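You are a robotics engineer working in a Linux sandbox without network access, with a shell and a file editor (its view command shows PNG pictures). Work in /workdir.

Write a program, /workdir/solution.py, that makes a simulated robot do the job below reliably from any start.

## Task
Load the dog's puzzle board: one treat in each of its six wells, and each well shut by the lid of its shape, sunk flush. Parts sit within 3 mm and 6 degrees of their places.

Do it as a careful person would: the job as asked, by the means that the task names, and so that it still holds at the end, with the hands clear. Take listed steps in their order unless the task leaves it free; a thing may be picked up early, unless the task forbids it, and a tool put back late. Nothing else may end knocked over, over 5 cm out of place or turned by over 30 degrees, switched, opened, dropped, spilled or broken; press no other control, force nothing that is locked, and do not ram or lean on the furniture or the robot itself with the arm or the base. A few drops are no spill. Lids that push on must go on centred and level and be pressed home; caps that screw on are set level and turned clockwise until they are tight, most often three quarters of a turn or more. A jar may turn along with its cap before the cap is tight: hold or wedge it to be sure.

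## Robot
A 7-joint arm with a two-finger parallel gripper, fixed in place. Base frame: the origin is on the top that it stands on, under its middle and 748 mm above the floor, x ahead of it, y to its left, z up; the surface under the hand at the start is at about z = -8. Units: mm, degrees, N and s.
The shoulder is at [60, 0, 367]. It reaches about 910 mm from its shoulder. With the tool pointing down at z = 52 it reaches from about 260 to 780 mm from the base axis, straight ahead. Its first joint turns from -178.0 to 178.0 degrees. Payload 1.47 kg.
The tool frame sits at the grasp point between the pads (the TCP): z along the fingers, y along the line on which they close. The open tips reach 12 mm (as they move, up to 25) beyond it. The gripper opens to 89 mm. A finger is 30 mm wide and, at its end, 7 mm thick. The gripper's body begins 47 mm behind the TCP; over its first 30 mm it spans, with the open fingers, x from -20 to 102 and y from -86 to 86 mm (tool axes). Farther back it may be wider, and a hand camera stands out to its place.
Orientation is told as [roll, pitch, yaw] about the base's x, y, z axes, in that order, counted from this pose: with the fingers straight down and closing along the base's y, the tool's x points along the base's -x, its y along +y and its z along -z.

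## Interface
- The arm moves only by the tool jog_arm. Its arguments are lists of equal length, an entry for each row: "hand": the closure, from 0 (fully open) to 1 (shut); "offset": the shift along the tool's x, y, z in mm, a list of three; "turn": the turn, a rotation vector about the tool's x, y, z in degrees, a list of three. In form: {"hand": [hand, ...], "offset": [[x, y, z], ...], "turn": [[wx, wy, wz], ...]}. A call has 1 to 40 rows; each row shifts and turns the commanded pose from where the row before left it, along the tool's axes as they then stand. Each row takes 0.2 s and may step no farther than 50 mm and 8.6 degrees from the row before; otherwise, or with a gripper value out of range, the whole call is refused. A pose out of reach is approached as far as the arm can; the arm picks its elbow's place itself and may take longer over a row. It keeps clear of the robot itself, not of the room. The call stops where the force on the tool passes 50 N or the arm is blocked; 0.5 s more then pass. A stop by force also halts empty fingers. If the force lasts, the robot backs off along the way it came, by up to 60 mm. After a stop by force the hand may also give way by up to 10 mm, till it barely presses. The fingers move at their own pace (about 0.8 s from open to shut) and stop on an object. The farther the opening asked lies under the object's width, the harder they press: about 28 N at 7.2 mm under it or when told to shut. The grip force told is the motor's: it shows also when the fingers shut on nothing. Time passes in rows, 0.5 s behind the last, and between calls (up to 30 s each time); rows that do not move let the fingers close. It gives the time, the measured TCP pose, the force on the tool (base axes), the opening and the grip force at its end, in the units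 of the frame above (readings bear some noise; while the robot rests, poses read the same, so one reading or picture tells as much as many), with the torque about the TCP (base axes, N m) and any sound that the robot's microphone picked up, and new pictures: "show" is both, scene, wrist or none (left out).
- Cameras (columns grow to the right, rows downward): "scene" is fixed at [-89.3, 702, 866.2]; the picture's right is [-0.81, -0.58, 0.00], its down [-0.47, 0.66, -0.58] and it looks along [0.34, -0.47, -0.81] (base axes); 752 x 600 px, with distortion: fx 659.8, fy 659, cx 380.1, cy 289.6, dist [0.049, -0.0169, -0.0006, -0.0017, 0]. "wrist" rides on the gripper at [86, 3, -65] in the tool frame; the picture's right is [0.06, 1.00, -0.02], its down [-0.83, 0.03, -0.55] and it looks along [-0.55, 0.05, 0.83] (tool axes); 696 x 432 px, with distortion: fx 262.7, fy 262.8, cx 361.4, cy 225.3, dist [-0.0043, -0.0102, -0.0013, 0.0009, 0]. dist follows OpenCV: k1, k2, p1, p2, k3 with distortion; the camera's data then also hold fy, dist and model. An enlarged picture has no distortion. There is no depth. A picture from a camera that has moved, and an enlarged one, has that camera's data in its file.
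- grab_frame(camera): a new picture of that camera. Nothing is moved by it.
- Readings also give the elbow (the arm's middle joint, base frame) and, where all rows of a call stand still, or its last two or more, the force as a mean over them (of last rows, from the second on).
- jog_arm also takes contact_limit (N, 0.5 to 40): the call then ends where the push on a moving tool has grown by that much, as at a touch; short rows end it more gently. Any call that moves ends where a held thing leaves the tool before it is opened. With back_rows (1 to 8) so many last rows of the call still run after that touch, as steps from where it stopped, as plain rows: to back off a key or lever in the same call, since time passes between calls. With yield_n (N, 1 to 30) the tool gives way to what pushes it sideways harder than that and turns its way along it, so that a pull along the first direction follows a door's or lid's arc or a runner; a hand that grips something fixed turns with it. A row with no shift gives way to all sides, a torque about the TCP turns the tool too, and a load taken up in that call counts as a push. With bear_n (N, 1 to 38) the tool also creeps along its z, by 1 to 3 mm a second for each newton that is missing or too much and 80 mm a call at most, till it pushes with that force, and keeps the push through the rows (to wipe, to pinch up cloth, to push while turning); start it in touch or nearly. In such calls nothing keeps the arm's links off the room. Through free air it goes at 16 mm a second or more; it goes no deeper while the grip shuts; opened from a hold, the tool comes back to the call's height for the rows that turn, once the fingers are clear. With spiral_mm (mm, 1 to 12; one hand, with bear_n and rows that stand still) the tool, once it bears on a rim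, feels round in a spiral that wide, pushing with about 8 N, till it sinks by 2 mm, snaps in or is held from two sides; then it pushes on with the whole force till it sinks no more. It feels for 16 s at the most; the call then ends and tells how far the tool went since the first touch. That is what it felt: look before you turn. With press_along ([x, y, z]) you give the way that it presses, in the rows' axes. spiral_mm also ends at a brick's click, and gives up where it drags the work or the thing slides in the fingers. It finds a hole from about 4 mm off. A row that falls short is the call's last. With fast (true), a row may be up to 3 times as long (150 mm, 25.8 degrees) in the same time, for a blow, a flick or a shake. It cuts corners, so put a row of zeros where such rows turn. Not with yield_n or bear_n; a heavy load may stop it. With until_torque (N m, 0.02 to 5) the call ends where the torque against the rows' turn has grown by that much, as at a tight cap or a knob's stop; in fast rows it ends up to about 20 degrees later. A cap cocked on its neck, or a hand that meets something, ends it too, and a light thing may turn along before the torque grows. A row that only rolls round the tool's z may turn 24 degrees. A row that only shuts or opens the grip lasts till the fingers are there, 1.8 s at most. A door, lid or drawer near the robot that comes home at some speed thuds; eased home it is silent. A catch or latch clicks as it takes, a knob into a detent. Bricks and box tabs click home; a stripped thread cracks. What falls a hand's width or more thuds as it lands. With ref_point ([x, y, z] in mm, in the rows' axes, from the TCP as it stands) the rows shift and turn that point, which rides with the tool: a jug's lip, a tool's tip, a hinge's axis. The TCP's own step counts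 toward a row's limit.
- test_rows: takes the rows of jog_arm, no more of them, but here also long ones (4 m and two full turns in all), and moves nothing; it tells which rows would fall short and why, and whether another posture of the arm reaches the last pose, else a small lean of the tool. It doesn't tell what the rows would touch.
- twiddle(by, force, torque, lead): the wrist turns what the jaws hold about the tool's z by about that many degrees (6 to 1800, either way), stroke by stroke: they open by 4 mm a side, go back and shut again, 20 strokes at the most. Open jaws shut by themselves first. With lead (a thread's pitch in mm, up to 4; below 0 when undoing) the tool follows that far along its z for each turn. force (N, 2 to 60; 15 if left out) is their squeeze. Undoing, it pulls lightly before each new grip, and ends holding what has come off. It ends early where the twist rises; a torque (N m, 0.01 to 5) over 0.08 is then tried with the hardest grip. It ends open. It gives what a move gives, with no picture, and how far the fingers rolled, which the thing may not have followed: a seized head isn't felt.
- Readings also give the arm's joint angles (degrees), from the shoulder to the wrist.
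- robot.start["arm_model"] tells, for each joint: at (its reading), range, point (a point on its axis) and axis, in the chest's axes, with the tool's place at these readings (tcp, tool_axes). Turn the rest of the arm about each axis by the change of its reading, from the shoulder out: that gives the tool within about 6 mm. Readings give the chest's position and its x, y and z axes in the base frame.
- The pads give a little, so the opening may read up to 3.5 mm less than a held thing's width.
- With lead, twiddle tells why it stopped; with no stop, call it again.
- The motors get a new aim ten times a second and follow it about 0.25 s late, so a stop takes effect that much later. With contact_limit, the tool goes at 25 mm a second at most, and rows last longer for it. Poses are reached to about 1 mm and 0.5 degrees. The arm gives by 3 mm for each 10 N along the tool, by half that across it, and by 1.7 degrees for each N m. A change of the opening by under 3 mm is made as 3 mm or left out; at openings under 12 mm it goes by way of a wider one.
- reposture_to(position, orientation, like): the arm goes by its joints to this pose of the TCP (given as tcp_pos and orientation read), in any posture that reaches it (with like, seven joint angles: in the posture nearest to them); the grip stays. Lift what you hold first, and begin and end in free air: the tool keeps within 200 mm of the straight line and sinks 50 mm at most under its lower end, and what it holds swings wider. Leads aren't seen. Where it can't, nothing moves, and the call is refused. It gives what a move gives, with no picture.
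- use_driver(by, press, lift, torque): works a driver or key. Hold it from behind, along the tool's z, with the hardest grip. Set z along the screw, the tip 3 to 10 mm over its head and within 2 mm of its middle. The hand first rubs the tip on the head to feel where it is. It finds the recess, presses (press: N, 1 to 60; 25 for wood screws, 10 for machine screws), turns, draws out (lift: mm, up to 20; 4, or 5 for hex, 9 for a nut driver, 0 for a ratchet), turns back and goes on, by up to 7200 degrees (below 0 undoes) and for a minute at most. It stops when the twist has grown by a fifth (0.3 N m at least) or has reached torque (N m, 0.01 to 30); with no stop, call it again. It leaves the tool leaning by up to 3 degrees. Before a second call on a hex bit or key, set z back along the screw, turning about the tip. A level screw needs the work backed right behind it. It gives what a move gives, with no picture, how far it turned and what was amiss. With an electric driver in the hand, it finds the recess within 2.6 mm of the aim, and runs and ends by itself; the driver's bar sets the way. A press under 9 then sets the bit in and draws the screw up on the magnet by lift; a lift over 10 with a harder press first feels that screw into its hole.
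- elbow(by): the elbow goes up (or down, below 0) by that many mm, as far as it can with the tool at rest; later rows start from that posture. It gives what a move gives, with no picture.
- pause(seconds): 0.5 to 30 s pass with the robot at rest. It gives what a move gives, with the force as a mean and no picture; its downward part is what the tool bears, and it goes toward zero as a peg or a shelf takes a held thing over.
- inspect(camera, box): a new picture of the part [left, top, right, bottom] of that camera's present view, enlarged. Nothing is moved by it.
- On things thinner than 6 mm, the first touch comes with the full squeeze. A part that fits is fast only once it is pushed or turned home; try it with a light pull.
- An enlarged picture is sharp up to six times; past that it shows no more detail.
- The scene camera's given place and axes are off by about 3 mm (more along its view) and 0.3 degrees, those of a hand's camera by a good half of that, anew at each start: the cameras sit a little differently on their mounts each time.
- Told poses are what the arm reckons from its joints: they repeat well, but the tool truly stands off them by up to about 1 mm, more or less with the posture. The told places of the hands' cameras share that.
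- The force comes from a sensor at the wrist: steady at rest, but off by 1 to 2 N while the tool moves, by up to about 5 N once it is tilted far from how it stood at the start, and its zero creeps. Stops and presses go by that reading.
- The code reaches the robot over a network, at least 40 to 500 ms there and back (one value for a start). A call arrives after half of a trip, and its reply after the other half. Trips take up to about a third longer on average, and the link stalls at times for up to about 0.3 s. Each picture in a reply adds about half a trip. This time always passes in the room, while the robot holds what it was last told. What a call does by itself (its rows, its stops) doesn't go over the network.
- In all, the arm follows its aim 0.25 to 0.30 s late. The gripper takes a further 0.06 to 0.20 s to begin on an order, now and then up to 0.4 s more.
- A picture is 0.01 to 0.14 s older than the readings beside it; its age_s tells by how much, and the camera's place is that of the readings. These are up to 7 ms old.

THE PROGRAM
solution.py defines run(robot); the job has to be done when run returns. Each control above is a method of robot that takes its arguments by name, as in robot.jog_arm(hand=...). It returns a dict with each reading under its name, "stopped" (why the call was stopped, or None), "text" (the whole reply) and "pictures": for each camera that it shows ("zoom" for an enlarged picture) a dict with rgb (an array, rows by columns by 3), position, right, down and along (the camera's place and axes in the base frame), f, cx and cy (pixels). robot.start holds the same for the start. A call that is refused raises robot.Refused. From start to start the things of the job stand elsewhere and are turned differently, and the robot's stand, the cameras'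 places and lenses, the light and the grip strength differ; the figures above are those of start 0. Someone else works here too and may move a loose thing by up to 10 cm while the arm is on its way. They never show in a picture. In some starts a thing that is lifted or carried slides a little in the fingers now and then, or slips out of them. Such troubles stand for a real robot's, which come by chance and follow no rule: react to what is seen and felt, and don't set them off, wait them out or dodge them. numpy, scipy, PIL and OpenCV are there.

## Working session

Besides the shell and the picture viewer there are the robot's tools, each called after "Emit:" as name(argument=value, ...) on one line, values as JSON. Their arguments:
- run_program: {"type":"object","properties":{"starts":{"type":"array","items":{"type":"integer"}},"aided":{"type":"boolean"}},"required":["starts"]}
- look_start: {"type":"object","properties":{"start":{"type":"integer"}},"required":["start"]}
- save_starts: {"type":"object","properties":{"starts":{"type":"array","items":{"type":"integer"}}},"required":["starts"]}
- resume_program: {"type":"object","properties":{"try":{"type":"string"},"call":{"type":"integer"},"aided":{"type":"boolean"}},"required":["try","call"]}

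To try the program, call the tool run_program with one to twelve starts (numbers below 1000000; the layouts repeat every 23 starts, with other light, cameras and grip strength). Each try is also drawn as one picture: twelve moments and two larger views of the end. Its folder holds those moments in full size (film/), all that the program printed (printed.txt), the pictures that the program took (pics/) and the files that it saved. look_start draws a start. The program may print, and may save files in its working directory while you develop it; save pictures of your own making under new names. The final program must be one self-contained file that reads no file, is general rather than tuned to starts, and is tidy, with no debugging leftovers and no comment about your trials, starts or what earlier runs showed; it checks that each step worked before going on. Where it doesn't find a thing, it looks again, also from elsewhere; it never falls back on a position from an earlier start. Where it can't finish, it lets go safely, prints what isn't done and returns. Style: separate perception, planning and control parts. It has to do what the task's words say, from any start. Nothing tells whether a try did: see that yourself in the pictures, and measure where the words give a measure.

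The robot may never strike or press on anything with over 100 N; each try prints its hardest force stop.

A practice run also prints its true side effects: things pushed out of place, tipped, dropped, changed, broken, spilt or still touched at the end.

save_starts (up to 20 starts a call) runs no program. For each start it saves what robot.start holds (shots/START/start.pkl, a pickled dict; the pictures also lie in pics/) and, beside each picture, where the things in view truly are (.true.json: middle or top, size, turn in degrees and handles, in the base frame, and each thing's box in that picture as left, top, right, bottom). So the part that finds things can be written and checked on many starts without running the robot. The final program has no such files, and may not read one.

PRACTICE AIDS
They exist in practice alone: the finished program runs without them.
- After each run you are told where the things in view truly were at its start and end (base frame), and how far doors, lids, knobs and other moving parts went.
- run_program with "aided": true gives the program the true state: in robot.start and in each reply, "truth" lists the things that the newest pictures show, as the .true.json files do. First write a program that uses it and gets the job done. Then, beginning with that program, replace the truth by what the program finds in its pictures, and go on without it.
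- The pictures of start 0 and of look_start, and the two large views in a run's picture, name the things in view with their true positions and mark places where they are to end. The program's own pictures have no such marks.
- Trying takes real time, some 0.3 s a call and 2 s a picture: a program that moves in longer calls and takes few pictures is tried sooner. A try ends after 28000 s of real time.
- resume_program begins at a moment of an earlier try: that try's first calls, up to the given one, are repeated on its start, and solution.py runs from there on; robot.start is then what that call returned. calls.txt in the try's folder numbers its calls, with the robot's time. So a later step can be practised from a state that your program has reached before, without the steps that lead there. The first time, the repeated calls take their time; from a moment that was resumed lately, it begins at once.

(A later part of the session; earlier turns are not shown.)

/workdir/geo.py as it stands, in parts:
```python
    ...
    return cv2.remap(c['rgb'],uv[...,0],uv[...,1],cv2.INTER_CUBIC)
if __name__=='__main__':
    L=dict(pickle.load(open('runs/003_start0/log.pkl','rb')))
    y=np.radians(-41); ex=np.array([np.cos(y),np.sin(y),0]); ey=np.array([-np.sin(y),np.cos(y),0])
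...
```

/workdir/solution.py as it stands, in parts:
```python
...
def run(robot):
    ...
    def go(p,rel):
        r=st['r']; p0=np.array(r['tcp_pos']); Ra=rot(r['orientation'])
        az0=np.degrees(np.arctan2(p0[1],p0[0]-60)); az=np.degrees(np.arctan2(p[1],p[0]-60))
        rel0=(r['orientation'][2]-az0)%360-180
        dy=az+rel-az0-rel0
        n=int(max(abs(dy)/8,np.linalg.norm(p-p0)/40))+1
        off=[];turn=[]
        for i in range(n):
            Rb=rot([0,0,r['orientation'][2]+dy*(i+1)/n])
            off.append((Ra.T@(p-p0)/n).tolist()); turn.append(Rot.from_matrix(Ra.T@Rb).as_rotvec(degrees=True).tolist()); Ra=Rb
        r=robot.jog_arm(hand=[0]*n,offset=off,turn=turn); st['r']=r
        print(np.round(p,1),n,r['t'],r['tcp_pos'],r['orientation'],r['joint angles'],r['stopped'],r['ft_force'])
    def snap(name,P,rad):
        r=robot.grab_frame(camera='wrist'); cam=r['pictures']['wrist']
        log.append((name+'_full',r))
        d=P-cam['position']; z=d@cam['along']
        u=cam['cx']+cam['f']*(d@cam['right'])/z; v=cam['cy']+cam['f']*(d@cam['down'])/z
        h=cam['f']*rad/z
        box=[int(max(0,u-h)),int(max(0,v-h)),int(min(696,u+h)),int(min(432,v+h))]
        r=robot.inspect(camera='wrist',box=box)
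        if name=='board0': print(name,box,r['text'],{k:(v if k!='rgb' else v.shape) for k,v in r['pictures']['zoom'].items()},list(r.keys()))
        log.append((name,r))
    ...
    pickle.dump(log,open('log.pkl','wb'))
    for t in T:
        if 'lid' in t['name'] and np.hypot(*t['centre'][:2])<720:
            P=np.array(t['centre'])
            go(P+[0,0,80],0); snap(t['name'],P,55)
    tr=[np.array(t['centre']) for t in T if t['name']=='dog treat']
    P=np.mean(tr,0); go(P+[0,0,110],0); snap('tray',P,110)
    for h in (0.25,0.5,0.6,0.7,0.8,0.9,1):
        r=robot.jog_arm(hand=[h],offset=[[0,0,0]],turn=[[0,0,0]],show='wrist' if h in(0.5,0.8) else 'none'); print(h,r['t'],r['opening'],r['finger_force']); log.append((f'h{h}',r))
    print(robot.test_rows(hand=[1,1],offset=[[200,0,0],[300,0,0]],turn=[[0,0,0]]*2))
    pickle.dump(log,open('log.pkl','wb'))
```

View /workdir/pics/a.png

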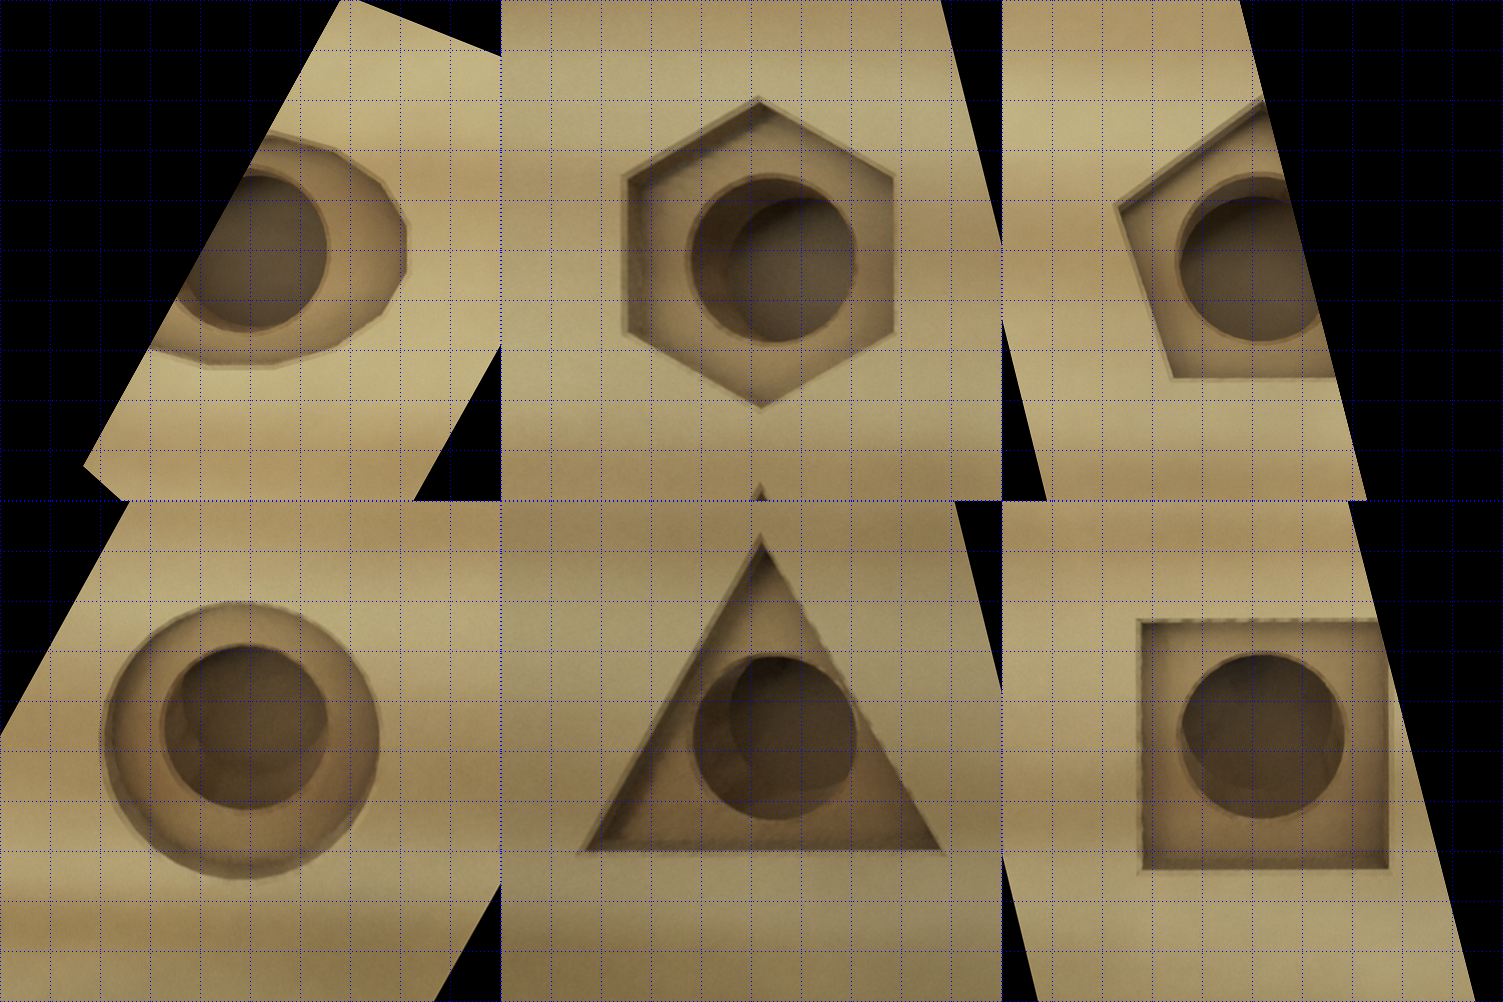

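```bash
cd /workdir; cat > xlib.py <<'E'
import numpy as np, pickle, time
from scipy.spatial.transform import Rotation as Rot
R0=np.diag([-1.,1,-1])
def rot(o): return Rot.from_euler('xyz',o,degrees=True).as_matrix()@R0
class X:
    def __init__(s,robot):
        s.robot=robot; s.r=robot.start; s.log={}; s.hand=0; s.sync()
        s.T=robot.start.get('truth')
    def sync(s): s.p=np.array(s.r['tcp_pos']); s.R=rot(s.r['orientation'])
    def rep(s,tag=''):
        r=s.r
        print(tag,r['t'],r['tcp_pos'],'err',np.round(r['tcp_pos']-s.p,1),np.round(Rot.from_matrix(rot(r['orientation'])@s.R.T).as_rotvec(degrees=True),2),np.round(r['joint angles']).astype(int),r['stopped'],r['ft_force'],r['opening'],r['finger_force'])
    def yaw(s,p,rel): return (np.degrees(np.arctan2(p[1],p[0]-60))+rel)%360-180
    def go(s,p,rel=None,tag='',R=None,**k):
        p=np.array(p,float); p0=s.p; Ra=s.R; Rs=s.R
        if rel is not None:
            az0=np.degrees(np.arctan2(p0[1],p0[0]-60)); az=np.degrees(np.arctan2(p[1],p[0]-60))
            y0=np.degrees(np.arctan2(Ra[1,0],Ra[0,0])); rel0=(y0-az0+180)%360-180
            dy=az+rel-az0-rel0; R=rot([0,0,az+rel+180])
        else: dy=0
        if R is None: R=s.R
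        rest=Rot.from_matrix((Rot.from_euler('z',dy,degrees=True).as_matrix()@Rs).T@R).as_rotvec(degrees=True)
        n=int(max((abs(dy)+np.linalg.norm(rest))/8,np.linalg.norm(p-p0)/40))+1
        off=[];turn=[]
        for i in range(n):
            f=(i+1)/n
            Rb=Rot.from_euler('z',dy*f,degrees=True).as_matrix()@Rs@Rot.from_rotvec(rest*f,degrees=True).as_matrix()
            off.append((Ra.T@(p-p0)/n).tolist()); turn.append(Rot.from_matrix(Ra.T@Rb).as_rotvec(degrees=True).tolist()); Ra=Rb
        s.r=s.robot.jog_arm(hand=[s.hand]*n,offset=off,turn=turn,**k); s.p=p; s.R=R
        s.rep(tag)
    def grip(s,h,tag='grip'): s.hand=h; s.go(s.p,tag=tag)
    def snap(s,name,P,rad,camera='wrist'):
        st=s.robot.start; cam=st['pictures'][camera]; P=np.array(P,float)
        if camera=='wrist': P=rot(st['orientation'])@rot(s.r['orientation']).T@(P-s.r['tcp_pos'])+st['tcp_pos']
        H,W=cam['rgb'].shape[:2]
        d=P-cam['position']; z=d@cam['along']
        u=cam['cx']+cam['f']*(d@cam['right'])/z; v=cam['cy']+cam['f']*(d@cam['down'])/z
        h=cam['f']*rad/z
        box=[int(max(0,u-h)),int(max(0,v-h)),int(min(W,u+h)),int(min(H,v+h))]
        try:
            r=s.robot.inspect(camera=camera,box=box)
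        except s.robot.Refused as e: print(name,e); return
        c=r['pictures']['zoom']; c['tcp']=s.r['tcp_pos']; c['ori']=s.r['orientation']; c['truth']=r.get('truth')
        s.log[name]=c
    def full(s,name):
        r=s.robot.grab_frame(camera='wrist'); c=r['pictures']['wrist']; c['tcp']=s.r['tcp_pos']; c['ori']=s.r['orientation']; s.log[name]=c
    def save(s): pickle.dump(s.log,open('log.pkl','wb'))
E
cp xlib.py solution.py; cat >> solution.py <<'E'
def run(robot):
    x=X(robot); T=x.T
    b=[t for t in T if 'board' in t['name']][0]; c=np.array(b['centre']); z0=b['foot_top_z'][0]
    p=x.p+[0,0,60]; az=np.degrees(np.arctan2(p[1],p[0]-60))
    for rel in (0,90,140):
        try:
            x.r=robot.reposture_to(position=p.tolist(),orientation=[0,0,float(x.yaw(p,rel))],like=[float(az),0,0,120,0,60,-rel]); x.p=p; x.R=rot([0,0,x.yaw(p,rel)]); x.rep('repost'); print(x.r['text']); break
        except robot.Refused as e: print(rel,e)
    x.go([450,-300,200],0); x.snap('hand0',x.p+[0,0,70],140,'scene')
    x.go([450,-300,200],90);x.snap('hand90',x.p+[0,0,70],140,'scene')
    x.go([450,-300,60],0)
    for d in ([0,0,0],[.3,0,0],[.3,0,0],[-.3,0,0],[0,.3,0],[0,-.3,0],[0,-1,0],[0,0,-10]): x.go(x.p+d,tag=str(d))
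    for h in (0,0.55,0.8,1):
        x.grip(h)
        x.go([450,-300,z0+5],tag='touch',contact_limit=3); 
        if h==0: print(x.r['text'])
        x.sync(); x.go(x.p,tag='still'); x.go(x.p+[0,0,1],tag='up1');x.go(x.p+[0,0,1],tag='up1'); x.go([450,-300,50])
    x.grip(0)
    x.go([450,-300,120],0)
    for t in T:
        if 'lid' in t['name'] and np.hypot(*t['centre'][:2])<770:
            P=np.array(t['centre']); n=t['name'].split()[0]
            for rel in (-100,0,100):
                a=np.radians(x.yaw(P,rel)+180); u=np.array([np.cos(a),np.sin(a),0])
                x.go(P+[0,0,80]+u*(-50 if rel==0 else 70 if rel>0 else 0),rel,n); x.snap(f'{n}{rel}',P,55)
    for t in T:
        if t['name'][:3] in('squ','tri'):
            P=np.array(t['centre']); n=t['name'].split()[0]
            x.hand=0.5; x.go(P+[0,0,80],0); x.go([P[0],P[1],z0+38],contact_limit=4); x.snap(n+'_pre',P,55); x.grip(1); x.snap(n+'_grip',P,55)
            x.go(x.p+[0,0,40]); x.snap(n+'_held',P+[0,0,40],55); x.go(x.p+[0,0,-42],contact_limit=3); x.sync(); x.grip(0.5); x.go(P+[0,0,80])
    y=np.radians(b['yaw']); ex=np.array([np.cos(y),np.sin(y),0]); ey=np.array([-np.sin(y),np.cos(y),0]); top=c+[0,0,20]
    x.hand=0
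    for rel in (120,0,-120):
        a=np.radians(x.yaw(c,rel)+180); u=np.array([np.cos(a),np.sin(a),0])
        x.go(top+[0,0,170]+u*20,rel); x.snap(f'board{rel}',top,210)
        for i in (-1,0,1):
            for j in (-1,1): x.snap(f'well{rel}_{i}_{j}',top+ex*104*i+ey*50*j,55)
    x.save()
E
```

```text
(no output)
```

Emit:
run_program(starts=[1], aided=true)

```text
start 1: the program ran to its end; ended at 183 s after 114 calls; force stops 0; side effects: none; picture: runs/004_start1/film.png
truly, at the start (base frame, mm): dog puzzle board middle [371.0, -93.0, 15.0], turned 135.0 degrees; dog treat middle [147.0, -305.0, 7.0], turned -134.0 degrees; round lid middle [633.0, -90.0, 13.0], turned -63.0 degrees; dog treat middle [156.0, -345.0, 7.0], turned 73.0 degrees; triangular lid middle [536.0, 170.0, 13.0], turned -35.0 degrees; dog treat middle [94.0, -408.0, 7.0], turned -162.0 degrees; square lid middle [539.0, 13.0, 13.0], turned 48.0 degrees; dog treat middle [220.0, -354.0, 7.0], turned -145.0 degrees; oval lid middle [611.0, 58.0, 13.0], turned 63.0 degrees; dog treat middle [188.0, -368.0, 7.0], turned 135.0 degrees; hexagonal lid middle [848.0, 37.0, 13.0], turned -78.0 degrees; dog treat middle [141.0, -400.0, 7.0], turned 138.0 degrees; pentagonal lid middle [717.0, -223.0, 13.0], turned 135.0 degrees
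truly, at the end (base frame, mm): dog puzzle board middle [371.0, -93.0, 15.0], turned 135.0 degrees; dog treat middle [147.0, -305.0, 7.0], turned -134.0 degrees; round lid middle [633.0, -90.0, 13.0], turned -63.0 degrees; dog treat middle [156.0, -345.0, 7.0], turned 73.0 degrees; triangular lid middle [535.0, 177.0, 13.0], turned -35.0 degrees; dog treat middle [94.0, -408.0, 7.0], turned -162.0 degrees; square lid middle [539.0, 13.0, 13.0], turned 48.0 degrees; dog treat middle [220.0, -354.0, 7.0], turned -145.0 degrees; oval lid middle [611.0, 58.0, 13.0], turned 63.0 degrees; dog treat middle [188.0, -368.0, 7.0], turned 135.0 degrees; hexagonal lid middle [848.0, 37.0, 13.0], turned -78.0 degrees; dog treat middle [141.0, -400.0, 7.0], turned 138.0 degrees; pentagonal lid middle [717.0, -223.0, 13.0], turned 135.0 degrees; treat tray middle [156.0, -368.0, 0.0], turned -129.0 degrees
 [534.8, 169.2, 91.3] err [-1.2 -0.8 -1.7] [-0.25 -0.2   0.25] [ 25  30  -5 121   4  30  -3] None [-0.1, -1.2, -0.4] 44.0 0.1
 136.7 [535.0, 170.1, 31.5] err [-1.   0.1 -1.5] [-0.15 -0.16  0.55] [ 24  39  -4 118   5  23  -4] None [-0.3, -0.5, -0.2] 44.0 0.0
grip 138.8 [534.9, 170.0, 31.6] err [-1.1  0.  -1.4] [-0.19 -0.07  0.15] [ 24  39  -4 119   5  23  -4] None [-0.1, -0.4, -0.1] 23.2 28.4
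 140.6 [534.6, 169.3, 71.3] err [-1.4 -0.7 -1.7] [-0.19 -0.07  0.05] [ 24  32  -4 120   4  28  -3] None [0.0, -0.5, -0.6] 23.2 27.9
 144.0 [535.8, 169.7, 31.4] err [-0.2 -0.3  0.4] [-0.15 -0.16  0.05] [ 24  39  -4 118   5  23  -4] stopped in row 2: the force on the tool changed by as much as was asked; the commanded pose now lies on the row's line, as far along as the tool got [0.0, -0.5, -0.1] 23.2 28.0
grip 145.5 [534.6, 169.7, 31.5] err [-1.2  0.   0.1] [ 0.  -0.   0.1] [ 24  38  -4 119   5  23  -4] None [-0.2, -0.6, -0.1] 44.4 0.0
 146.9 [535.2, 170.2, 93.4] err [-0.8  0.2  0.4] [ 0.  -0.   0.1] [ 24  29  -4 120   4  30  -3] None [-0.2, -0.3, -0.3] 44.4 0.0
 148.6 [538.9, 13.3, 93.2] err [-0.1  0.3  0.2] [0.2  0.11 0.05] [ 11  26  -9 126   9  28  -7] None [-0.4, -0.3, -0.7] 44.4 0.0
 151.8 [539.0, 13.0, 33.4] err [0.  0.  0.4] [0.09 0.2  0.05] [  9  36  -7 124  11  21  -8] None [-0.3, -0.1, -0.2] 44.4 0.1
grip 153.7 [539.0, 13.1, 33.7] err [0.  0.1 0.7] [0.1  0.1  0.05] [  9  36  -7 124  11  21  -8] None [-0.3, 0.0, 0.0] 22.8 28.0
 155.4 [538.3, 12.7, 72.8] err [-0.7 -0.3 -0.2] [0.09 0.2  0.05] [ 10  29  -8 126  10  26  -7] None [-0.5, 0.1, -0.3] 22.8 28.1
 158.7 [539.2, 12.9, 33.4] err [ 0.2 -0.1  2.4] [0.1  0.1  0.05] [  9  36  -6 124  11  21  -8] stopped in row 2: the force on the tool changed by as much as was asked; the commanded pose now lies on the row's line, as far along as the tool got [-0.5, -0.5, 0.5] 22.8 28.2
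grip 160.2 [539.1, 12.9, 33.4] err [-0.1  0.   0. ] [0. 0. 0.] [  9  36  -6 124  11  21  -8] None [-0.7, -0.5, 0.0] 44.4 0.0
 161.4 [537.8, 13.3, 92.8] err [-1.2  0.3 -0.2] [0. 0. 0.] [ 11  26  -9 126   8  28  -6] None [-0.8, -0.3, -0.1] 44.4 0.0
 165.1 [366.1, -72.9, 205.4] err [-0.3  0.6  0.4] [ 0.12 -0.07  0.3 ] [  -3  -19  -11  158   -5   41 -116] None [-0.2, -0.5, -0.2] 88.8 0.2
 172.4 [390.0, -97.9, 204.9] err [-0.2  0.8 -0.1] [-0.19  0.06  0.05] [-20 -12   3 152   1  40  -1] None [-0.3, -0.5, -0.3] 88.8 0.1
 179.6 [356.1, -106.6, 204.7] err [-0.4  0.1 -0.3] [-0.01 -0.14 -0.2 ] [-36 -19  18 158   9  41 114] None [-0.3, -0.3, -0.1] 88.8 0.1
```

```bash
cd /workdir; cut -c1-220 runs/004_start1/printed.txt
```

```text
repost 3.8 [482.9, 19.8, 314.1] err [-0.6  0.  -0.2] [ 0.1  -0.1   0.12] [  2  -8   1 128   0  60   0] None [-0.1, 0.1, -0.3] 88.8 0.0
t: 3.8
tcp_pos: [482.9, 19.8, 314.1]
orientation: [-0.1, 0.1, -177.2]
ft_force: [-0.1, 0.1, -0.3]
torque: [-0.01, -0.01, 0.0]
opening: 88.8
finger_force: 0.0
joint angles: [1.8, -8.0, 0.8, 127.9, 0.2, 59.9, -0.3]
elbow: [70.9, 1.0, 664.0]
chest position: [-0.1, -0.0, 366.9]
chest axes: [[1.0, 0.0, 0.0], [0.0, 1.0, 0.0], [0.0, 0.0, 1.0]]
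 6.7 [449.9, -301.0, 199.9] err [-0.1 -1.  -0.1] [ 0.22 -0.04  0.17] [-20  15 -18 122   7  45  -5] None [-0.7, -0.5, 0.1] 88.8 0.1
 10.4 [449.9, -299.7, 200.0] err [-0.1  0.3  0. ] [-0.14 -0.02 -0.03] [-30  14  -8 122   2  44 -92] None [-0.3, -0.5, -0.1] 88.8 0.1
 14.1 [449.7, -300.4, 59.5] err [-0.3 -0.4 -0.5] [ 0.2   0.1  -0.13] [-20  34 -17 122  22  27 -15] None [-0.4, -0.3, 0.2] 88.8 0.2
[0, 0, 0] 15.2 [449.6, -300.2, 59.8] err [-0.4 -0.2 -0.2] [0.2  0.1  0.07] [-20  34 -17 122  21  27 -15] None [-0.3, -0.2, 0.1] 88.8 0.0
[0.3, 0, 0] 16.3 [450.6, -299.5, 59.6] err [ 0.3  0.5 -0.4] [0.2  0.1  0.07] [-19  34 -17 122  21  27 -15] None [-0.3, -0.2, 0.0] 88.8 0.0
[0.3, 0, 0] 17.4 [450.5, -299.6, 59.6] err [-0.1  0.4 -0.4] [0.2  0.1  0.07] [-19  34 -17 122  21  27 -15] None [-0.4, -0.2, 0.0] 88.8 0.0
[-0.3, 0, 0] 18.4 [450.5, -299.6, 59.6] err [ 0.2  0.4 -0.4] [0.2  0.1  0.07] [-19  34 -17 122  21  27 -15] None [-0.3, -0.2, -0.1] 88.8 0.1
[0, 0.3, 0] 19.5 [450.5, -299.6, 59.6] err [ 0.2  0.1 -0.4] [0.2  0.1  0.07] [-19  34 -17 122  21  27 -15] None [-0.3, -0.2, 0.0] 88.8 0.1
[0, -0.3, 0] 20.5 [450.5, -299.6, 59.6] err [ 0.2  0.4 -0.4] [0.2  0.1  0.07] [-19  34 -17 122  21  27 -15] None [-0.3, -0.2, 0.0] 88.8 0.1
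[0, -1, 0] 21.6 [450.2, -301.0, 59.7] err [-0.1  0.  -0.3] [0.2  0.1  0.07] [-20  34 -17 122  21  27 -15] None [-0.2, -0.3, -0.1] 88.8 0.0
[0, 0, -10] 22.7 [450.5, -301.4, 49.9] err [ 0.2 -0.4 -0.1] [ 0.2   0.1  -0.03] [-20  36 -16 121  22  26 -16] None [-0.3, -0.3, 0.1] 88.8 0.0
grip 23.7 [450.4, -301.1, 50.0] err [ 0.1 -0.1  0. ] [0.2  0.1  0.07] [-20  36 -16 121  22  26 -16] None [-0.4, -0.4, 0.1] 88.8 0.0
touch 26.6 [450.5, -300.2, 6.5] err [ 0.5 -0.2  6.5] [ 0.12  0.16 -0.03] [-23  43 -13 119  24  21 -18] stopped in row 2: the force on the tool changed by as much as was asked; the commanded pose now lies on the row's lin
t: 26.6
tcp_pos: [450.5, -300.2, 6.5]
orientation: [0.0, -0.2, 142.4]
ft_force: [-0.2, 0.2, 0.8]
torque: [0.01, -0.02, -0.01]
opening: 88.8
finger_force: 0.0
joint angles: [-22.7, 42.6, -12.7, 118.8, 24.4, 21.2, -17.5]
elbow: [272.9, -102.0, 548.1]
joints allow a turn about the tool's z of: [220.0, -220.0]
chest position: [-0.1, -0.0, 366.9]
chest axes: [[1.0, 0.0, 0.0], [0.0, 1.0, 0.0], [0.0, 0.0, 1.0]]
stopped in row 2: the force on the tool changed by as much as was asked; the commanded pose now lies on the row's line, as far along as the tool got
still 27.8 [450.4, -300.3, 6.5] err [-0.1 -0.1  0. ] [-0.   0.   0.1] [-23  43 -13 119  24  21 -18] None [-0.1, -0.3, 0.2] 88.8 0.4
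up1 28.8 [450.5, -300.4, 7.5] err [ 0.  -0.2  0. ] [ 0.08 -0.06  0.1 ] [-23  42 -13 119  24  21 -18] None [-0.7, -0.3, -0.1] 88.8 0.0
up1 29.9 [450.5, -300.4, 8.7] err [ 0.  -0.2  0.2] [ 0.08 -0.06  0.1 ] [-23  42 -13 119  24  22 -18] None [-0.4, -0.4, -0.1] 88.8 0.0
 31.3 [448.9, -299.7, 50.0] err [-1.1  0.3  0. ] [ 0.08 -0.06  0.1 ] [-20  36 -16 122  22  26 -16] None [-0.3, -0.3, -0.1] 88.8 0.0
grip 32.9 [449.0, -299.9, 49.8] err [-1.   0.1 -0.2] [ 0.08 -0.06  0.1 ] [-20  36 -16 122  22  26 -16] None [-0.3, -0.3, -0.1] 40.0 0.1
touch 35.4 [450.2, -300.4, 18.5] err [ 0.2 -0.4 18.5] [-0.   0.   0.1] [-22  41 -13 120  24  22 -17] stopped in row 2: the force on the tool changed by as much as was asked; the commanded pose now lies on the row's line,
still 36.5 [450.0, -300.2, 18.6] err [-0.2  0.2  0.1] [ 0.08 -0.06 -0.  ] [-22  41 -13 120  24  22 -17] None [-0.5, -0.5, 0.1] 40.0 0.0
up1 37.6 [450.2, -300.1, 19.6] err [0.  0.3 0.1] [ 0.08 -0.06 -0.  ] [-22  40 -14 120  24  22 -17] None [-0.3, -0.7, 0.0] 40.0 0.1
up1 38.7 [450.0, -300.6, 20.4] err [-0.2 -0.2 -0.1] [ 0.08 -0.06 -0.  ] [-22  40 -14 120  24  23 -17] None [-0.3, -0.5, 0.0] 40.0 0.0
 39.9 [449.5, -299.0, 49.1] err [-0.5  1.  -0.9] [ 0.08 -0.06 -0.  ] [-20  36 -16 121  22  26 -16] None [-0.3, -0.3, 0.4] 40.0 0.2
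grip 41.3 [449.6, -299.5, 50.0] err [-0.4  0.5  0. ] [ 0.08 -0.06 -0.  ] [-20  36 -16 121  22  26 -16] None [-0.4, -0.7, 0.0] 18.0 0.0
touch 43.7 [448.9, -299.9, 19.6] err [-1.1  0.1 19.6] [0. 0. 0.] [-22  40 -13 120  23  22 -17] stopped in row 2: the force on the tool changed by as much as was asked; the commanded pose now lies on the row's line, as fa
still 44.9 [450.0, -299.3, 19.4] err [ 1.1  0.6 -0.2] [0. 0. 0.] [-22  40 -13 120  23  22 -17] None [-0.3, -0.4, 0.0] 18.0 0.1
up1 46.0 [449.8, -299.6, 20.4] err [ 0.9  0.3 -0.2] [0. 0. 0.] [-22  40 -13 120  23  22 -17] None [-0.5, -0.5, -0.2] 18.0 0.1
up1 47.1 [449.9, -299.4, 21.6] err [1.  0.5 0. ] [0. 0. 0.] [-22  40 -14 120  23  23 -17] None [-0.6, -0.3, -0.3] 18.0 0.0
 48.1 [449.9, -299.5, 49.6] err [-0.1  0.5 -0.4] [0.06 0.08 0.  ] [-20  36 -16 121  22  26 -15] None [-0.4, -0.9, -0.3] 18.0 0.1
grip 49.7 [450.2, -299.6, 49.9] err [ 0.2  0.4 -0.1] [ 0.08 -0.06 -0.  ] [-20  36 -16 121  22  26 -15] None [-0.3, -0.6, -0.2] 0.0 22.2
touch 52.2 [451.1, -300.0, 18.5] err [ 1.1  0.  18.5] [ 0.08 -0.06 -0.  ] [-22  41 -13 120  23  22 -17] stopped in row 2: the force on the tool changed by as much as was asked; the commanded pose now lies on the row's li
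still 53.3 [451.1, -300.0, 18.5] err [0. 0. 0.] [0. 0. 0.] [-22  41 -13 120  23  22 -17] None [-0.3, 0.3, 0.5] 0.0 22.5
up1 54.3 [450.6, -300.1, 19.6] err [-0.5 -0.1  0.1] [-0.08  0.06  0.  ] [-22  40 -13 120  23  22 -17] None [-0.3, -0.3, 0.1] 0.0 22.4
up1 55.4 [451.0, -299.9, 20.6] err [-0.1  0.1  0.1] [0. 0. 0.] [-22  40 -13 120  23  23 -16] None [-0.3, -0.1, -0.3] 0.0 22.3
 56.4 [448.9, -299.4, 49.3] err [-1.1  0.6 -0.7] [-0.08  0.06  0.  ] [-21  36 -16 122  21  26 -15] None [-0.1, -0.6, 0.1] 0.0 21.9
grip 58.3 [448.7, -299.4, 50.1] err [-1.3  0.6  0.1] [0. 0. 0.] [-21  36 -16 122  21  26 -15] None [-0.4, -0.5, -0.3] 88.8 0.1
 59.7 [449.1, -299.0, 120.3] err [-0.9  1.   0.3] [-0.26 -0.18  0.07] [-17  25 -21 124  16  33 -11] None [-0.2, 0.0, 0.2] 88.8 0.1
round 62.4 [632.8, -88.9, 92.6] err [-0.2  1.1 -0.4] [-0.25 -0.12 -0.07] [ 15  44 -27 100  28  42  83] None [-0.3, -0.6, 0.1] 88.8 0.0
round 66.4 [582.9, -81.3, 92.8] err [-0.7  0.9 -0.2] [-0.1   0.02 -0.07] [ -1  33  -8 114   8  33  -5] None [-0.4, -0.4, -0.1] 88.8 0.2
round 70.6 [631.1, -19.9, 92.3] err [-0.6  0.1 -0.7] [-0.17 -0.23  0.11] [-15  40  14 103 -15  38 -90] None [-0.4, -0.5, -0.4] 88.8 0.1
triangular 76.7 [535.3, 170.5, 91.3] err [-0.7  0.5 -1.7] [ 0.03 -0.2   0.15] [ 40  32 -20 120  20  32  86] None [-0.4, -0.4, 0.1] 88.8 0.1
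triangular 80.6 [488.6, 153.3, 91.8] err [-0.3  0.1 -1.2] [-0.25 -0.2   0.15] [ 20  23  -1 132   0  25   0] None [-0.4, -0.6, 0.0] 88.8 0.0
triangular 84.8 [501.0, 231.2, 91.8] err [-0.4  0.4 -1.2] [-0.24 -0.18 -0.01] [  7  30  20 122 -20  31 -86] None [-0.3, -0.7, -0.1] 88.8 0.0
square 91.9 [538.9, 13.5, 92.2] err [-0.1  0.5 -0.8] [-0.08  0.11  0.15] [ 30  30 -27 125  26  30  82] None [-0.5, -0.3, 0.1] 88.8 0.2
square 95.9 [488.5, 11.9, 91.4] err [-0.5  0.3 -1.6] [-0.19 -0.31  0.14] [ 10  20  -8 138   6  22  -5] None [-0.5, -0.4, -0.4] 88.8 0.0
square 100.0 [524.7, 81.9, 92.1] err [-0.3  0.3 -0.9] [-0.12 -0.26  0.15] [ -6  26  15 128 -14  27 -90] None [-0.3, -0.5, -0.3] 88.8 0.1
oval 106.5 [610.6, 58.2, 92.2] err [-0.4  0.2 -0.8] [-0.19  0.11 -0.01] [ 30  40 -26 107  26  39  83] None [-0.3, -0.5, -0.3] 88.8 0.1
oval 110.4 [560.9, 53.8, 92.4] err [-0.4  1.  -0.6] [-0.18 -0.22  0.19] [ 13  29  -6 121   6  30  -4] None [-0.4, -0.5, -0.2] 88.8 0.0
oval 114.5 [591.1, 125.2, 91.6] err [-0.6 -0.1 -1.4] [-0.29 -0.34  0.34] [ -1  36  15 110 -16  35 -90] None [-0.2, -0.4, -0.2] 88.8 0.0
pentagonal 121.8 [717.4, -221.9, 92.6] err [ 0.4  1.1 -0.4] [-0.1  -0.18  0.35] [ -3  67 -30  57  31  62  87] None [0.0, -0.1, -0.4] 88.8 0.1
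pentagonal 125.9 [670.1, -205.5, 92.5] err [ 0.4  1.4 -0.5] [-0.13 -0.06  0.45] [ -8  52 -14  81  15  49  -8] None [-0.1, -0.5, -0.4] 88.8 0.0
pentagonal 130.1 [728.1, -152.8, 93.3] err [0.5 1.  0.3] [-0.21 -0.29  0.37] [-17  60   7  64  -7  56 -97] None [-0.3, -0.2, -0.6] 88.8 0.1
 133.4 [534.8, 169.2, 91.3] err [-1.2 -0.8 -1.7] [-0.25 -0.2   0.25] [ 25  30  -5 121   4  30  -3] None [-0.1, -1.2, -0.4] 44.0 0.1
 136.7 [535.0, 170.1, 31.5] err [-1.   0.1 -1.5] [-0.15 -0.16  0.55] [ 24  39  -4 118   5  23  -4] None [-0.3, -0.5, -0.2] 44.0 0.0
grip 138.8 [534.9, 170.0, 31.6] err [-1.1  0.  -1.4] [-0.19 -0.07  0.15] [ 24  39  -4 119   5  23  -4] None [-0.1, -0.4, -0.1] 23.2 28.4
 140.6 [534.6, 169.3, 71.3] err [-1.4 -0.7 -1.7] [-0.19 -0.07  0.05] [ 24  32  -4 120   4  28  -3] None [0.0, -0.5, -0.6] 23.2 27.9
 144.0 [535.8, 169.7, 31.4] err [-0.2 -0.3  0.4] [-0.15 -0.16  0.05] [ 24  39  -4 118   5  23  -4] stopped in row 2: the force on the tool changed by as much as was asked; the commanded pose now lies on the row's line, a
grip 145.5 [534.6, 169.7, 31.5] err [-1.2  0.   0.1] [ 0.  -0.   0.1] [ 24  38  -4 119   5  23  -4] None [-0.2, -0.6, -0.1] 44.4 0.0
 146.9 [535.2, 170.2, 93.4] err [-0.8  0.2  0.4] [ 0.  -0.   0.1] [ 24  29  -4 120   4  30  -3] None [-0.2, -0.3, -0.3] 44.4 0.0
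 148.6 [538.9, 13.3, 93.2] err [-0.1  0.3  0.2] [0.2  0.11 0.05] [ 11  26  -9 126   9  28  -7] None [-0.4, -0.3, -0.7] 44.4 0.0
 151.8 [539.0, 13.0, 33.4] err [0.  0.  0.4] [0.09 0.2  0.05] [  9  36  -7 124  11  21  -8] None [-0.3, -0.1, -0.2] 44.4 0.1
grip 153.7 [539.0, 13.1, 33.7] err [0.  0.1 0.7] [0.1  0.1  0.05] [  9  36  -7 124  11  21  -8] None [-0.3, 0.0, 0.0] 22.8 28.0
 155.4 [538.3, 12.7, 72.8] err [-0.7 -0.3 -0.2] [0.09 0.2  0.05] [ 10  29  -8 126  10  26  -7] None [-0.5, 0.1, -0.3] 22.8 28.1
 158.7 [539.2, 12.9, 33.4] err [ 0.2 -0.1  2.4] [0.1  0.1  0.05] [  9  36  -6 124  11  21  -8] stopped in row 2: the force on the tool changed by as much as was asked; the commanded pose now lies on the row's line, as fa
grip 160.2 [539.1, 12.9, 33.4] err [-0.1  0.   0. ] [0. 0. 0.] [  9  36  -6 124  11  21  -8] None [-0.7, -0.5, 0.0] 44.4 0.0
 161.4 [537.8, 13.3, 92.8] err [-1.2  0.3 -0.2] [0. 0. 0.] [ 11  26  -9 126   8  28  -6] None [-0.8, -0.3, -0.1] 44.4 0.0
 165.1 [366.1, -72.9, 205.4] err [-0.3  0.6  0.4] [ 0.12 -0.07  0.3 ] [  -3  -19  -11  158   -5   41 -116] None [-0.2, -0.5, -0.2] 88.8 0.2
 172.4 [390.0, -97.9, 204.9] err [-0.2  0.8 -0.1] [-0.19  0.06  0.05] [-20 -12   3 152   1  40  -1] None [-0.3, -0.5, -0.3] 88.8 0.1
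 179.6 [356.1, -106.6, 204.7] err [-0.4  0.1 -0.3] [-0.01 -0.14 -0.2 ] [-36 -19  18 158   9  41 114] None [-0.3, -0.3, -0.1] 88.8 0.1
```

```bash
cd /workdir; cat > mont.py <<'E'
import pickle,sys
from PIL import Image
def mont(ims,cols=3,out='pics/a.png',sc=1.0):
    ims=[Image.fromarray(i) if not isinstance(i,Image.Image) else i for i in ims]
    w,h=int(696*sc),int(434*sc)
    W=Image.new('RGB',(w*cols,h*((len(ims)+cols-1)//cols)))
    for i,im in enumerate(ims):
        im=im.copy(); im.thumbnail((w,h)); W.paste(im,(w*(i%cols),h*(i//cols)))
    W.save(out)
E
python3 - <<'E'
from mont import *
L=pickle.load(open('runs/004_start1/log.pkl','rb'))
for k in L:
    t=[t['centre'] for t in (L[k]['truth'] or []) if 'triang' in t['name']]
    if t: print(k,t)
mont([L[k]['rgb'] for k in ['hand0','hand90','triangular_pre','triangular_grip','triangular_held','square_held']],sc=.85)
E
```

```text
hand0 [[536.0, 170.0, 13.0]]
hand90 [[536.0, 170.0, 13.0]]
round-100 [[536.0, 170.0, 13.0]]
round0 [[536.0, 170.0, 13.0]]
round100 [[536.0, 170.0, 13.0]]
triangular-100 [[536.0, 170.0, 13.0]]
triangular0 [[536.0, 170.0, 13.0]]
triangular100 [[536.0, 170.0, 13.0]]
square-100 [[536.0, 170.0, 13.0]]
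square0 [[536.0, 170.0, 13.0]]
square100 [[536.0, 170.0, 13.0]]
oval-100 [[536.0, 170.0, 13.0]]
oval0 [[536.0, 170.0, 13.0]]
oval100 [[536.0, 170.0, 13.0]]
pentagonal-100 [[536.0, 170.0, 13.0]]
pentagonal0 [[536.0, 170.0, 13.0]]
pentagonal100 [[536.0, 170.0, 13.0]]
triangular_pre [[536.0, 170.0, 13.0]]
triangular_grip [[534.0, 177.0, 13.0]]
triangular_held [[534.0, 177.0, 52.0]]
square_pre [[535.0, 177.0, 13.0]]
square_grip [[535.0, 177.0, 13.0]]
square_held [[535.0, 177.0, 13.0]]
board120 [[535.0, 177.0, 13.0]]
well120_-1_-1 [[535.0, 177.0, 13.0]]
well120_-1_1 [[535.0, 177.0, 13.0]]
well120_0_-1 [[535.0, 177.0, 13.0]]
well120_0_1 [[535.0, 177.0, 13.0]]
well120_1_-1 [[535.0, 177.0, 13.0]]
well120_1_1 [[535.0, 177.0, 13.0]]
board0 [[535.0, 177.0, 13.0]]
well0_-1_-1 [[535.0, 177.0, 13.0]]
well0_-1_1 [[535.0, 177.0, 13.0]]
well0_0_-1 [[535.0, 177.0, 13.0]]
well0_0_1 [[535.0, 177.0, 13.0]]
well0_1_-1 [[535.0, 177.0, 13.0]]
well0_1_1 [[535.0, 177.0, 13.0]]
board-120 [[535.0, 177.0, 13.0]]
well-120_-1_-1 [[535.0, 177.0, 13.0]]
well-120_-1_1 [[535.0, 177.0, 13.0]]
well-120_0_-1 [[535.0, 177.0, 13.0]]
well-120_0_1 [[535.0, 177.0, 13.0]]
well-120_1_-1 [[535.0, 177.0, 13.0]]
well-120_1_1 [[535.0, 177.0, 13.0]]
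```

View /workdir/pics/a.png

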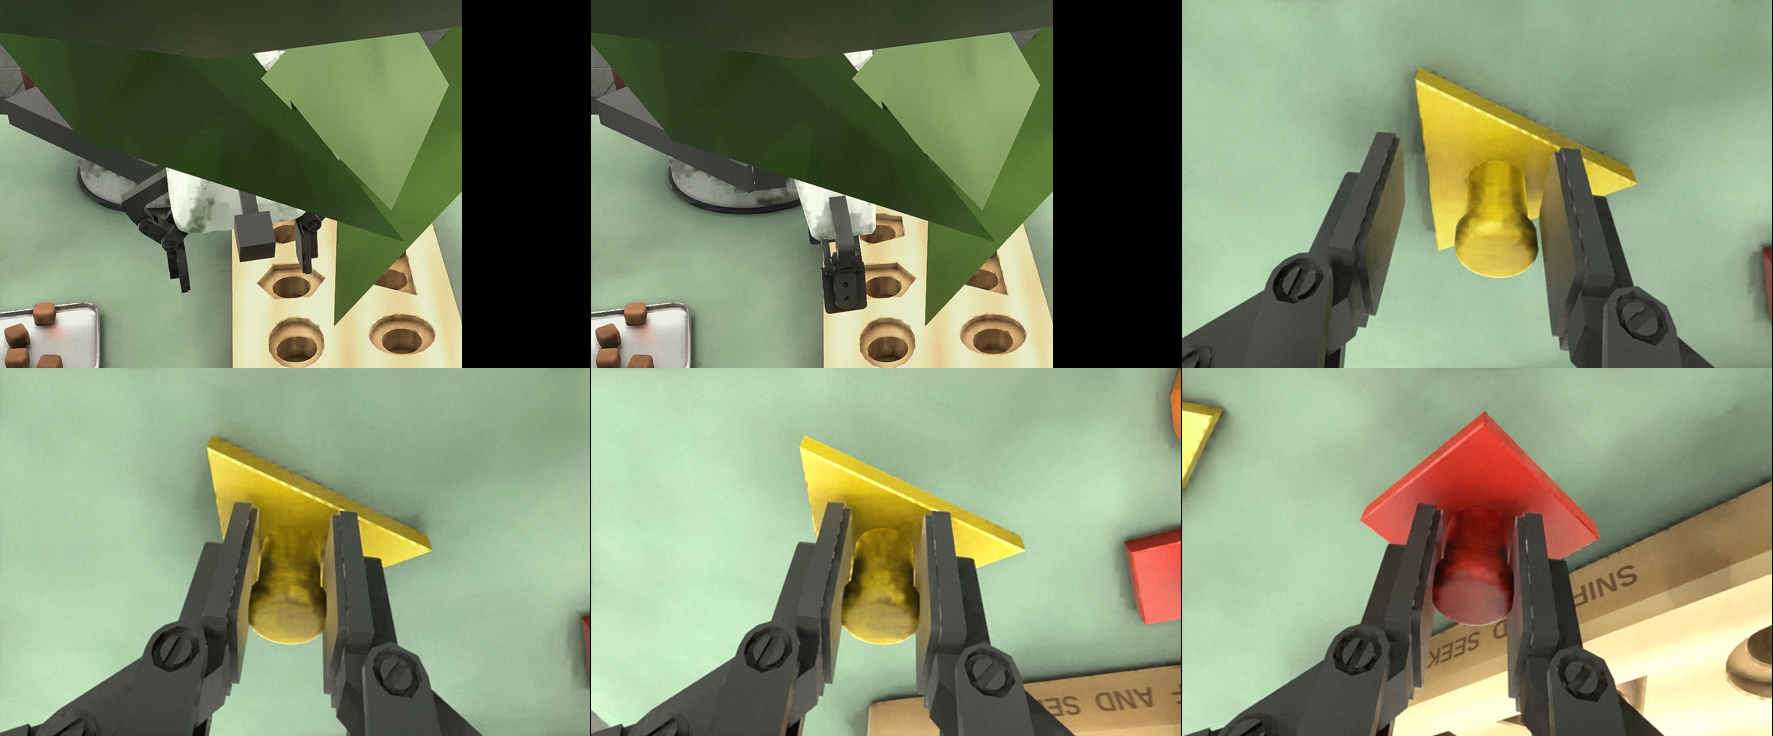

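```bash
cd /workdir; cat > fitb.py <<'E'
import pickle,numpy as np,cv2,sys
from scipy.optimize import least_squares
from scipy.spatial.transform import Rotation as Rot
from scipy import ndimage as ndi
np.set_printoptions(precision=2,suppress=True,linewidth=170)
class V:
    def __init__(s,c):
        s.c=c; s.rgb=c['rgb']; s.p0=np.array(c['position']); A=np.array([c['right'],c['down'],c['along']]); u,_,vt=np.linalg.svd(A); s.A0=u@vt; s.f=c['f']; s.pp=np.array([c['cx'],c['cy']]); s.fix(np.zeros(6))
        s.lum=np.log(s.rgb.astype(np.float32).mean(2)+8)
    def fix(s,d): s.p=s.p0+d[:3]@s.A0; s.A=Rot.from_rotvec(d[3:],degrees=True).as_matrix()@s.A0
    def proj(s,P): d=(P-s.p)@s.A.T; return s.pp+s.f*d[...,:2]/d[...,2:]
    def plane(s,uv,z):
        d=np.concatenate([(uv-s.pp)/s.f,np.ones(uv.shape[:-1]+(1,))],-1)@s.A; return s.p+d*((z-s.p[2])/d[...,2:])
    def samp(s,im,uv): return cv2.remap(im,uv[...,0].astype(np.float32),uv[...,1].astype(np.float32),cv2.INTER_LINEAR,borderValue=(np.nan,)*4)
def ngon(n,a,ph,b=None):
    t=np.radians(ph)+2*np.pi*np.arange(n)/n; k=1/np.cos(np.pi/n); return np.c_[a*k*np.cos(t),(b or a)*k*np.sin(t)]
def edge(poly,n):
    a=poly;b=np.roll(poly,-1,0);k=max(1,n//len(a));f=(np.arange(k)+.5)/k*.8+.1
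    P=a[:,None]+f[None,:,None]*(b-a)[:,None];t=(b-a)/np.linalg.norm(b-a,axis=1)[:,None]
    return P.reshape(-1,2),np.repeat(np.c_[t[:,1],-t[:,0]],k,0)
def Rz(y): y=np.radians(y); return np.array([[np.cos(y),-np.sin(y)],[np.sin(y),np.cos(y)]])
def up(P,z): return np.concatenate([P,np.full(P.shape[:-1]+(1,),z)],-1)
if __name__=='__main__':
    if sys.argv[1]=='1':
        L=pickle.load(open('runs/004_start1/log.pkl','rb')); g=[371,-93,135,35.];k=1.068
    else:
        L={k:v['pictures']['zoom'] for k,v in pickle.load(open('runs/003_start0/log.pkl','rb')) if 'zoom' in v['pictures']}; g=[300,190,-41,27.];k=.926
    vs=[V(c) for n,c in L.items() if n[:4] in('well','boar')]
    W=[(16,11.25,-1,1,35.8,24.8),(6,90,0,1,28.8,0),(5,90,1,1,26.8,0),(16,11.25,-1,-1,29.8,0),(3,90,0,-1,22.3,0),(4,45,1,-1,26.8,0)]
    x=np.r_[g,np.zeros(6),155*k,105*k,np.ravel([[97*k*w[2],46*k*w[3],w[4]*k,w[5]*k,0] for w in W])]
    def model(x):
        out=[]
        for i,w in enumerate(W):
            q=x[12+5*i:17+5*i]; P,N=edge(ngon(w[0],q[2],w[1],q[3] if w[5] else None)@Rz(q[4]).T+q[:2],48); out.append((P,N,np.full(len(P),i)))
        P,N=edge(np.array([[1,1],[-1,1],[-1,-1],[1,-1]])*x[10:12],80); out.append((P,N,np.full(len(P),6)))
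        P,N,I=map(np.concatenate,zip(*out)); return P@Rz(x[2]).T+x[:2],N@Rz(x[2]).T,I
    x0=x.copy()
    for r in (6,4,2.5,1.6,1.6):
        P,N,I=model(x); obs=[]; t=np.arange(-r,r+.01,.1)
        for v in vs:
            v.fix(x[4:10]); T=np.c_[-N[:,1],N[:,0]]
            pr=np.mean([v.samp(v.lum,v.proj(up(P[:,None]+t[None,:,None]*N[:,None]+o*T[:,None],x[3]))) for o in(-1,-.5,0,.5,1)],0)
            gr=ndi.gaussian_filter1d(pr,2,axis=1,order=1,mode='nearest')*np.where(I==6,-1,1)[:,None]
            ok=np.isfinite(gr).all(1); gr[~ok]=0; tt=t[gr.argmax(1)]; ok&=gr.max(1)>0.008
            obs.append((ok,v.proj(up(P+tt[:,None]*N,x[3]))[ok],pr))
        def res(x):
            P,N,I=model(x); o=[]
            for v,(ok,uv,_) in zip(vs,obs): v.fix(x[4:10]); o.append(((v.plane(uv,x[3])[:,:2]-P[ok])*N[ok]).sum(1))
            return np.concatenate(o+[x[4:7]/2,x[7:10]/.3,(x-x0)[12:]*1e-3])
        s=least_squares(res,x,loss='soft_l1',f_scale=.2); x=s.x
    print(x[:4],x[4:10],x[10:12]*2,'mad',np.median(abs(s.fun))); print(x[12:].reshape(-1,5)); k=x[10]/155; print(k); print(x[12:].reshape(-1,5)/k)
    import matplotlib; matplotlib.use('Agg'); import matplotlib.pyplot as plt
    fig,ax=plt.subplots(2,3,figsize=(12,6)); n=0
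    for v,(ok,uv,pr) in zip(vs,obs):
        m=(I==1)
        if ok[m].all() and v.f>550 and n<6:
            for e in range(6): ax.flat[n].plot(t,pr[m][8*e:8*e+8].mean(0))
            ax.flat[n].grid(); n+=1
    plt.savefig('pics/a.png')
E
python3 fitb.py 0; python3 fitb.py 1
```

```text
[299.77 189.86 -40.68  28.26] [-0.69  2.87  0.16 -0.1  -0.06  0.06] [287.39 194.59] mad 0.1006130813211646
[[-88.18  44.26  33.23  23.03   0.26]
 [ -0.05  44.22  26.54   0.     0.02]
 [ 88.25  44.35  24.79   0.     0.13]
 [-88.21 -43.91  27.44   0.     0.12]
 [ -0.05 -43.94  20.59  -0.     0.01]
 [ 88.18 -43.79  24.78   0.    -0.03]]
0.9270642161678138
[[-95.12  47.74  35.85  24.85   0.28]
 [ -0.05  47.7   28.63   0.     0.02]
 [ 95.19  47.83  26.74   0.     0.14]
 [-95.15 -47.37  29.6    0.     0.13]
 [ -0.05 -47.4   22.21  -0.     0.01]
 [ 95.12 -47.24  26.72   0.    -0.03]]
[252.37 -63.79 195.02 270.6 ] [ 0. -0. -0.  0.  0.  0.] [2.67 1.76] mad 3.3953566407551006e-43
[[-103.6    49.13   38.23   26.49   -0.  ]
 [   0.     49.13   30.76    0.      0.  ]
 [ 103.6    49.13   28.62    0.     -0.  ]
 [-103.6   -49.13   31.83    0.      0.  ]
 [   0.    -49.13   23.82    0.     -0.  ]
 [ 103.6   -49.13   28.62    0.     -0.  ]]
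0.00860782934856854
[[-12035.09   5707.36   4441.82   3077.01     -0.  ]
 [     0.     5707.36   3573.31      0.        0.  ]
 [ 12035.09   5707.36   3325.16      0.       -0.  ]
 [-12035.09  -5707.36   3697.22      0.        0.  ]
 [     0.    -5707.36   2766.83      0.       -0.  ]
 [ 12035.09  -5707.36   3325.16      0.       -0.  ]]Traceback (most recent call last):
  File "/workdir/fitb.py", line 52, in <module>
    import matplotlib; matplotlib.use('Agg'); import matplotlib.pyplot as plt
    ^^^^^^^^^^^^^^^^^
ModuleNotFoundError: No module named 'matplotlib'
Traceback (most recent call last):
  File "/workdir/fitb.py", line 52, in <module>
    import matplotlib; matplotlib.use('Agg'); import matplotlib.pyplot as plt
    ^^^^^^^^^^^^^^^^^
ModuleNotFoundError: No module named 'matplotlib'
```

```bash
cd /workdir; python3 - <<'E'
s=open('fitb.py').read()
s=s.replace("*N[ok]).sum(1))","*N[ok]).sum(1)*(v.p0[2]-g[3])/(v.p[2]-x[3]))").replace("97*k*w[2],46*k*w[3]","95.1*k*w[2],47.5*k*w[3]")
s=s[:s.index("    import matplotlib")]+'''    im=np.full((600,1200,3),255,np.uint8); n=0
    for v,(ok,uv,pr) in zip(vs,obs):
        m=(I==1)
        if ok[m].all() and v.f>480 and n<6:
            ox,oy=400*(n%3),300*(n//3)
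            for tt in (-1,0,1): cv2.line(im,(int(ox+200+tt*110),oy),(int(ox+200+tt*110),oy+290),(180,180,180))
            for e in range(6):
                p=pr[m][8*e:8*e+8].mean(0); cv2.polylines(im,[np.c_[ox+200+t*110,oy+20+(p[-1]-p)*200].astype(np.int32)],False,[(255,0,0),(0,160,0),(0,0,255),(200,150,0),(0,170,170),(170,0,170)][e],2)
            n+=1
    cv2.imwrite(f'pics/p{sys.argv[1]}.png',im[:300*((n+2)//3)])
'''
open('fitb.py','w').write(s)
E
python3 fitb.py 0; python3 fitb.py 1; python3 -c "
import cv2,numpy as np
cv2.imwrite('pics/a.png',np.vstack([cv2.imread('pics/p0.png'),cv2.imread('pics/p1.png')]))"
```

```text
[299.77 189.86 -40.69  28.22] [-0.68  2.88  0.15 -0.11 -0.06  0.06] [287.44 194.63] mad 0.10061508386972928
[[-88.2   44.26  33.24  23.03   0.28]
 [ -0.04  44.23  26.55  -0.     0.  ]
 [ 88.26  44.35  24.79   0.     0.11]
 [-88.23 -43.93  27.44   0.     0.19]
 [ -0.05 -43.95  20.6   -0.     0.01]
 [ 88.2  -43.78  24.78   0.    -0.03]]
0.9272382158244046
[[-95.12  47.73  35.85  24.84   0.3 ]
 [ -0.05  47.7   28.63  -0.     0.  ]
 [ 95.18  47.83  26.73   0.     0.11]
 [-95.15 -47.37  29.6    0.     0.2 ]
 [ -0.05 -47.4   22.21  -0.     0.01]
 [ 95.12 -47.22  26.73   0.    -0.03]]
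[371.   -93.03 134.98  30.65] [-0.37 -0.14 -7.55  0.03 -0.34 -0.01] [349.92 237.13] mad 0.19203069404550874
[[-107.77   53.79   40.57   27.96   -0.07]
 [  -0.18   53.74   32.37   -0.     -0.1 ]
 [ 107.52   53.76   30.13   -0.     -0.05]
 [-107.85  -53.88   33.42   -0.      0.51]
 [  -0.31  -53.84   25.16    0.     -0.03]
 [ 107.37  -54.13   29.95    0.      0.13]]
1.1287628730244912
[[-95.47  47.66  35.94  24.77  -0.06]
 [ -0.16  47.61  28.67  -0.    -0.09]
 [ 95.26  47.63  26.69  -0.    -0.05]
 [-95.55 -47.73  29.61  -0.     0.45]
 [ -0.27 -47.7   22.29   0.    -0.03]
 [ 95.13 -47.95  26.53   0.     0.11]]
```

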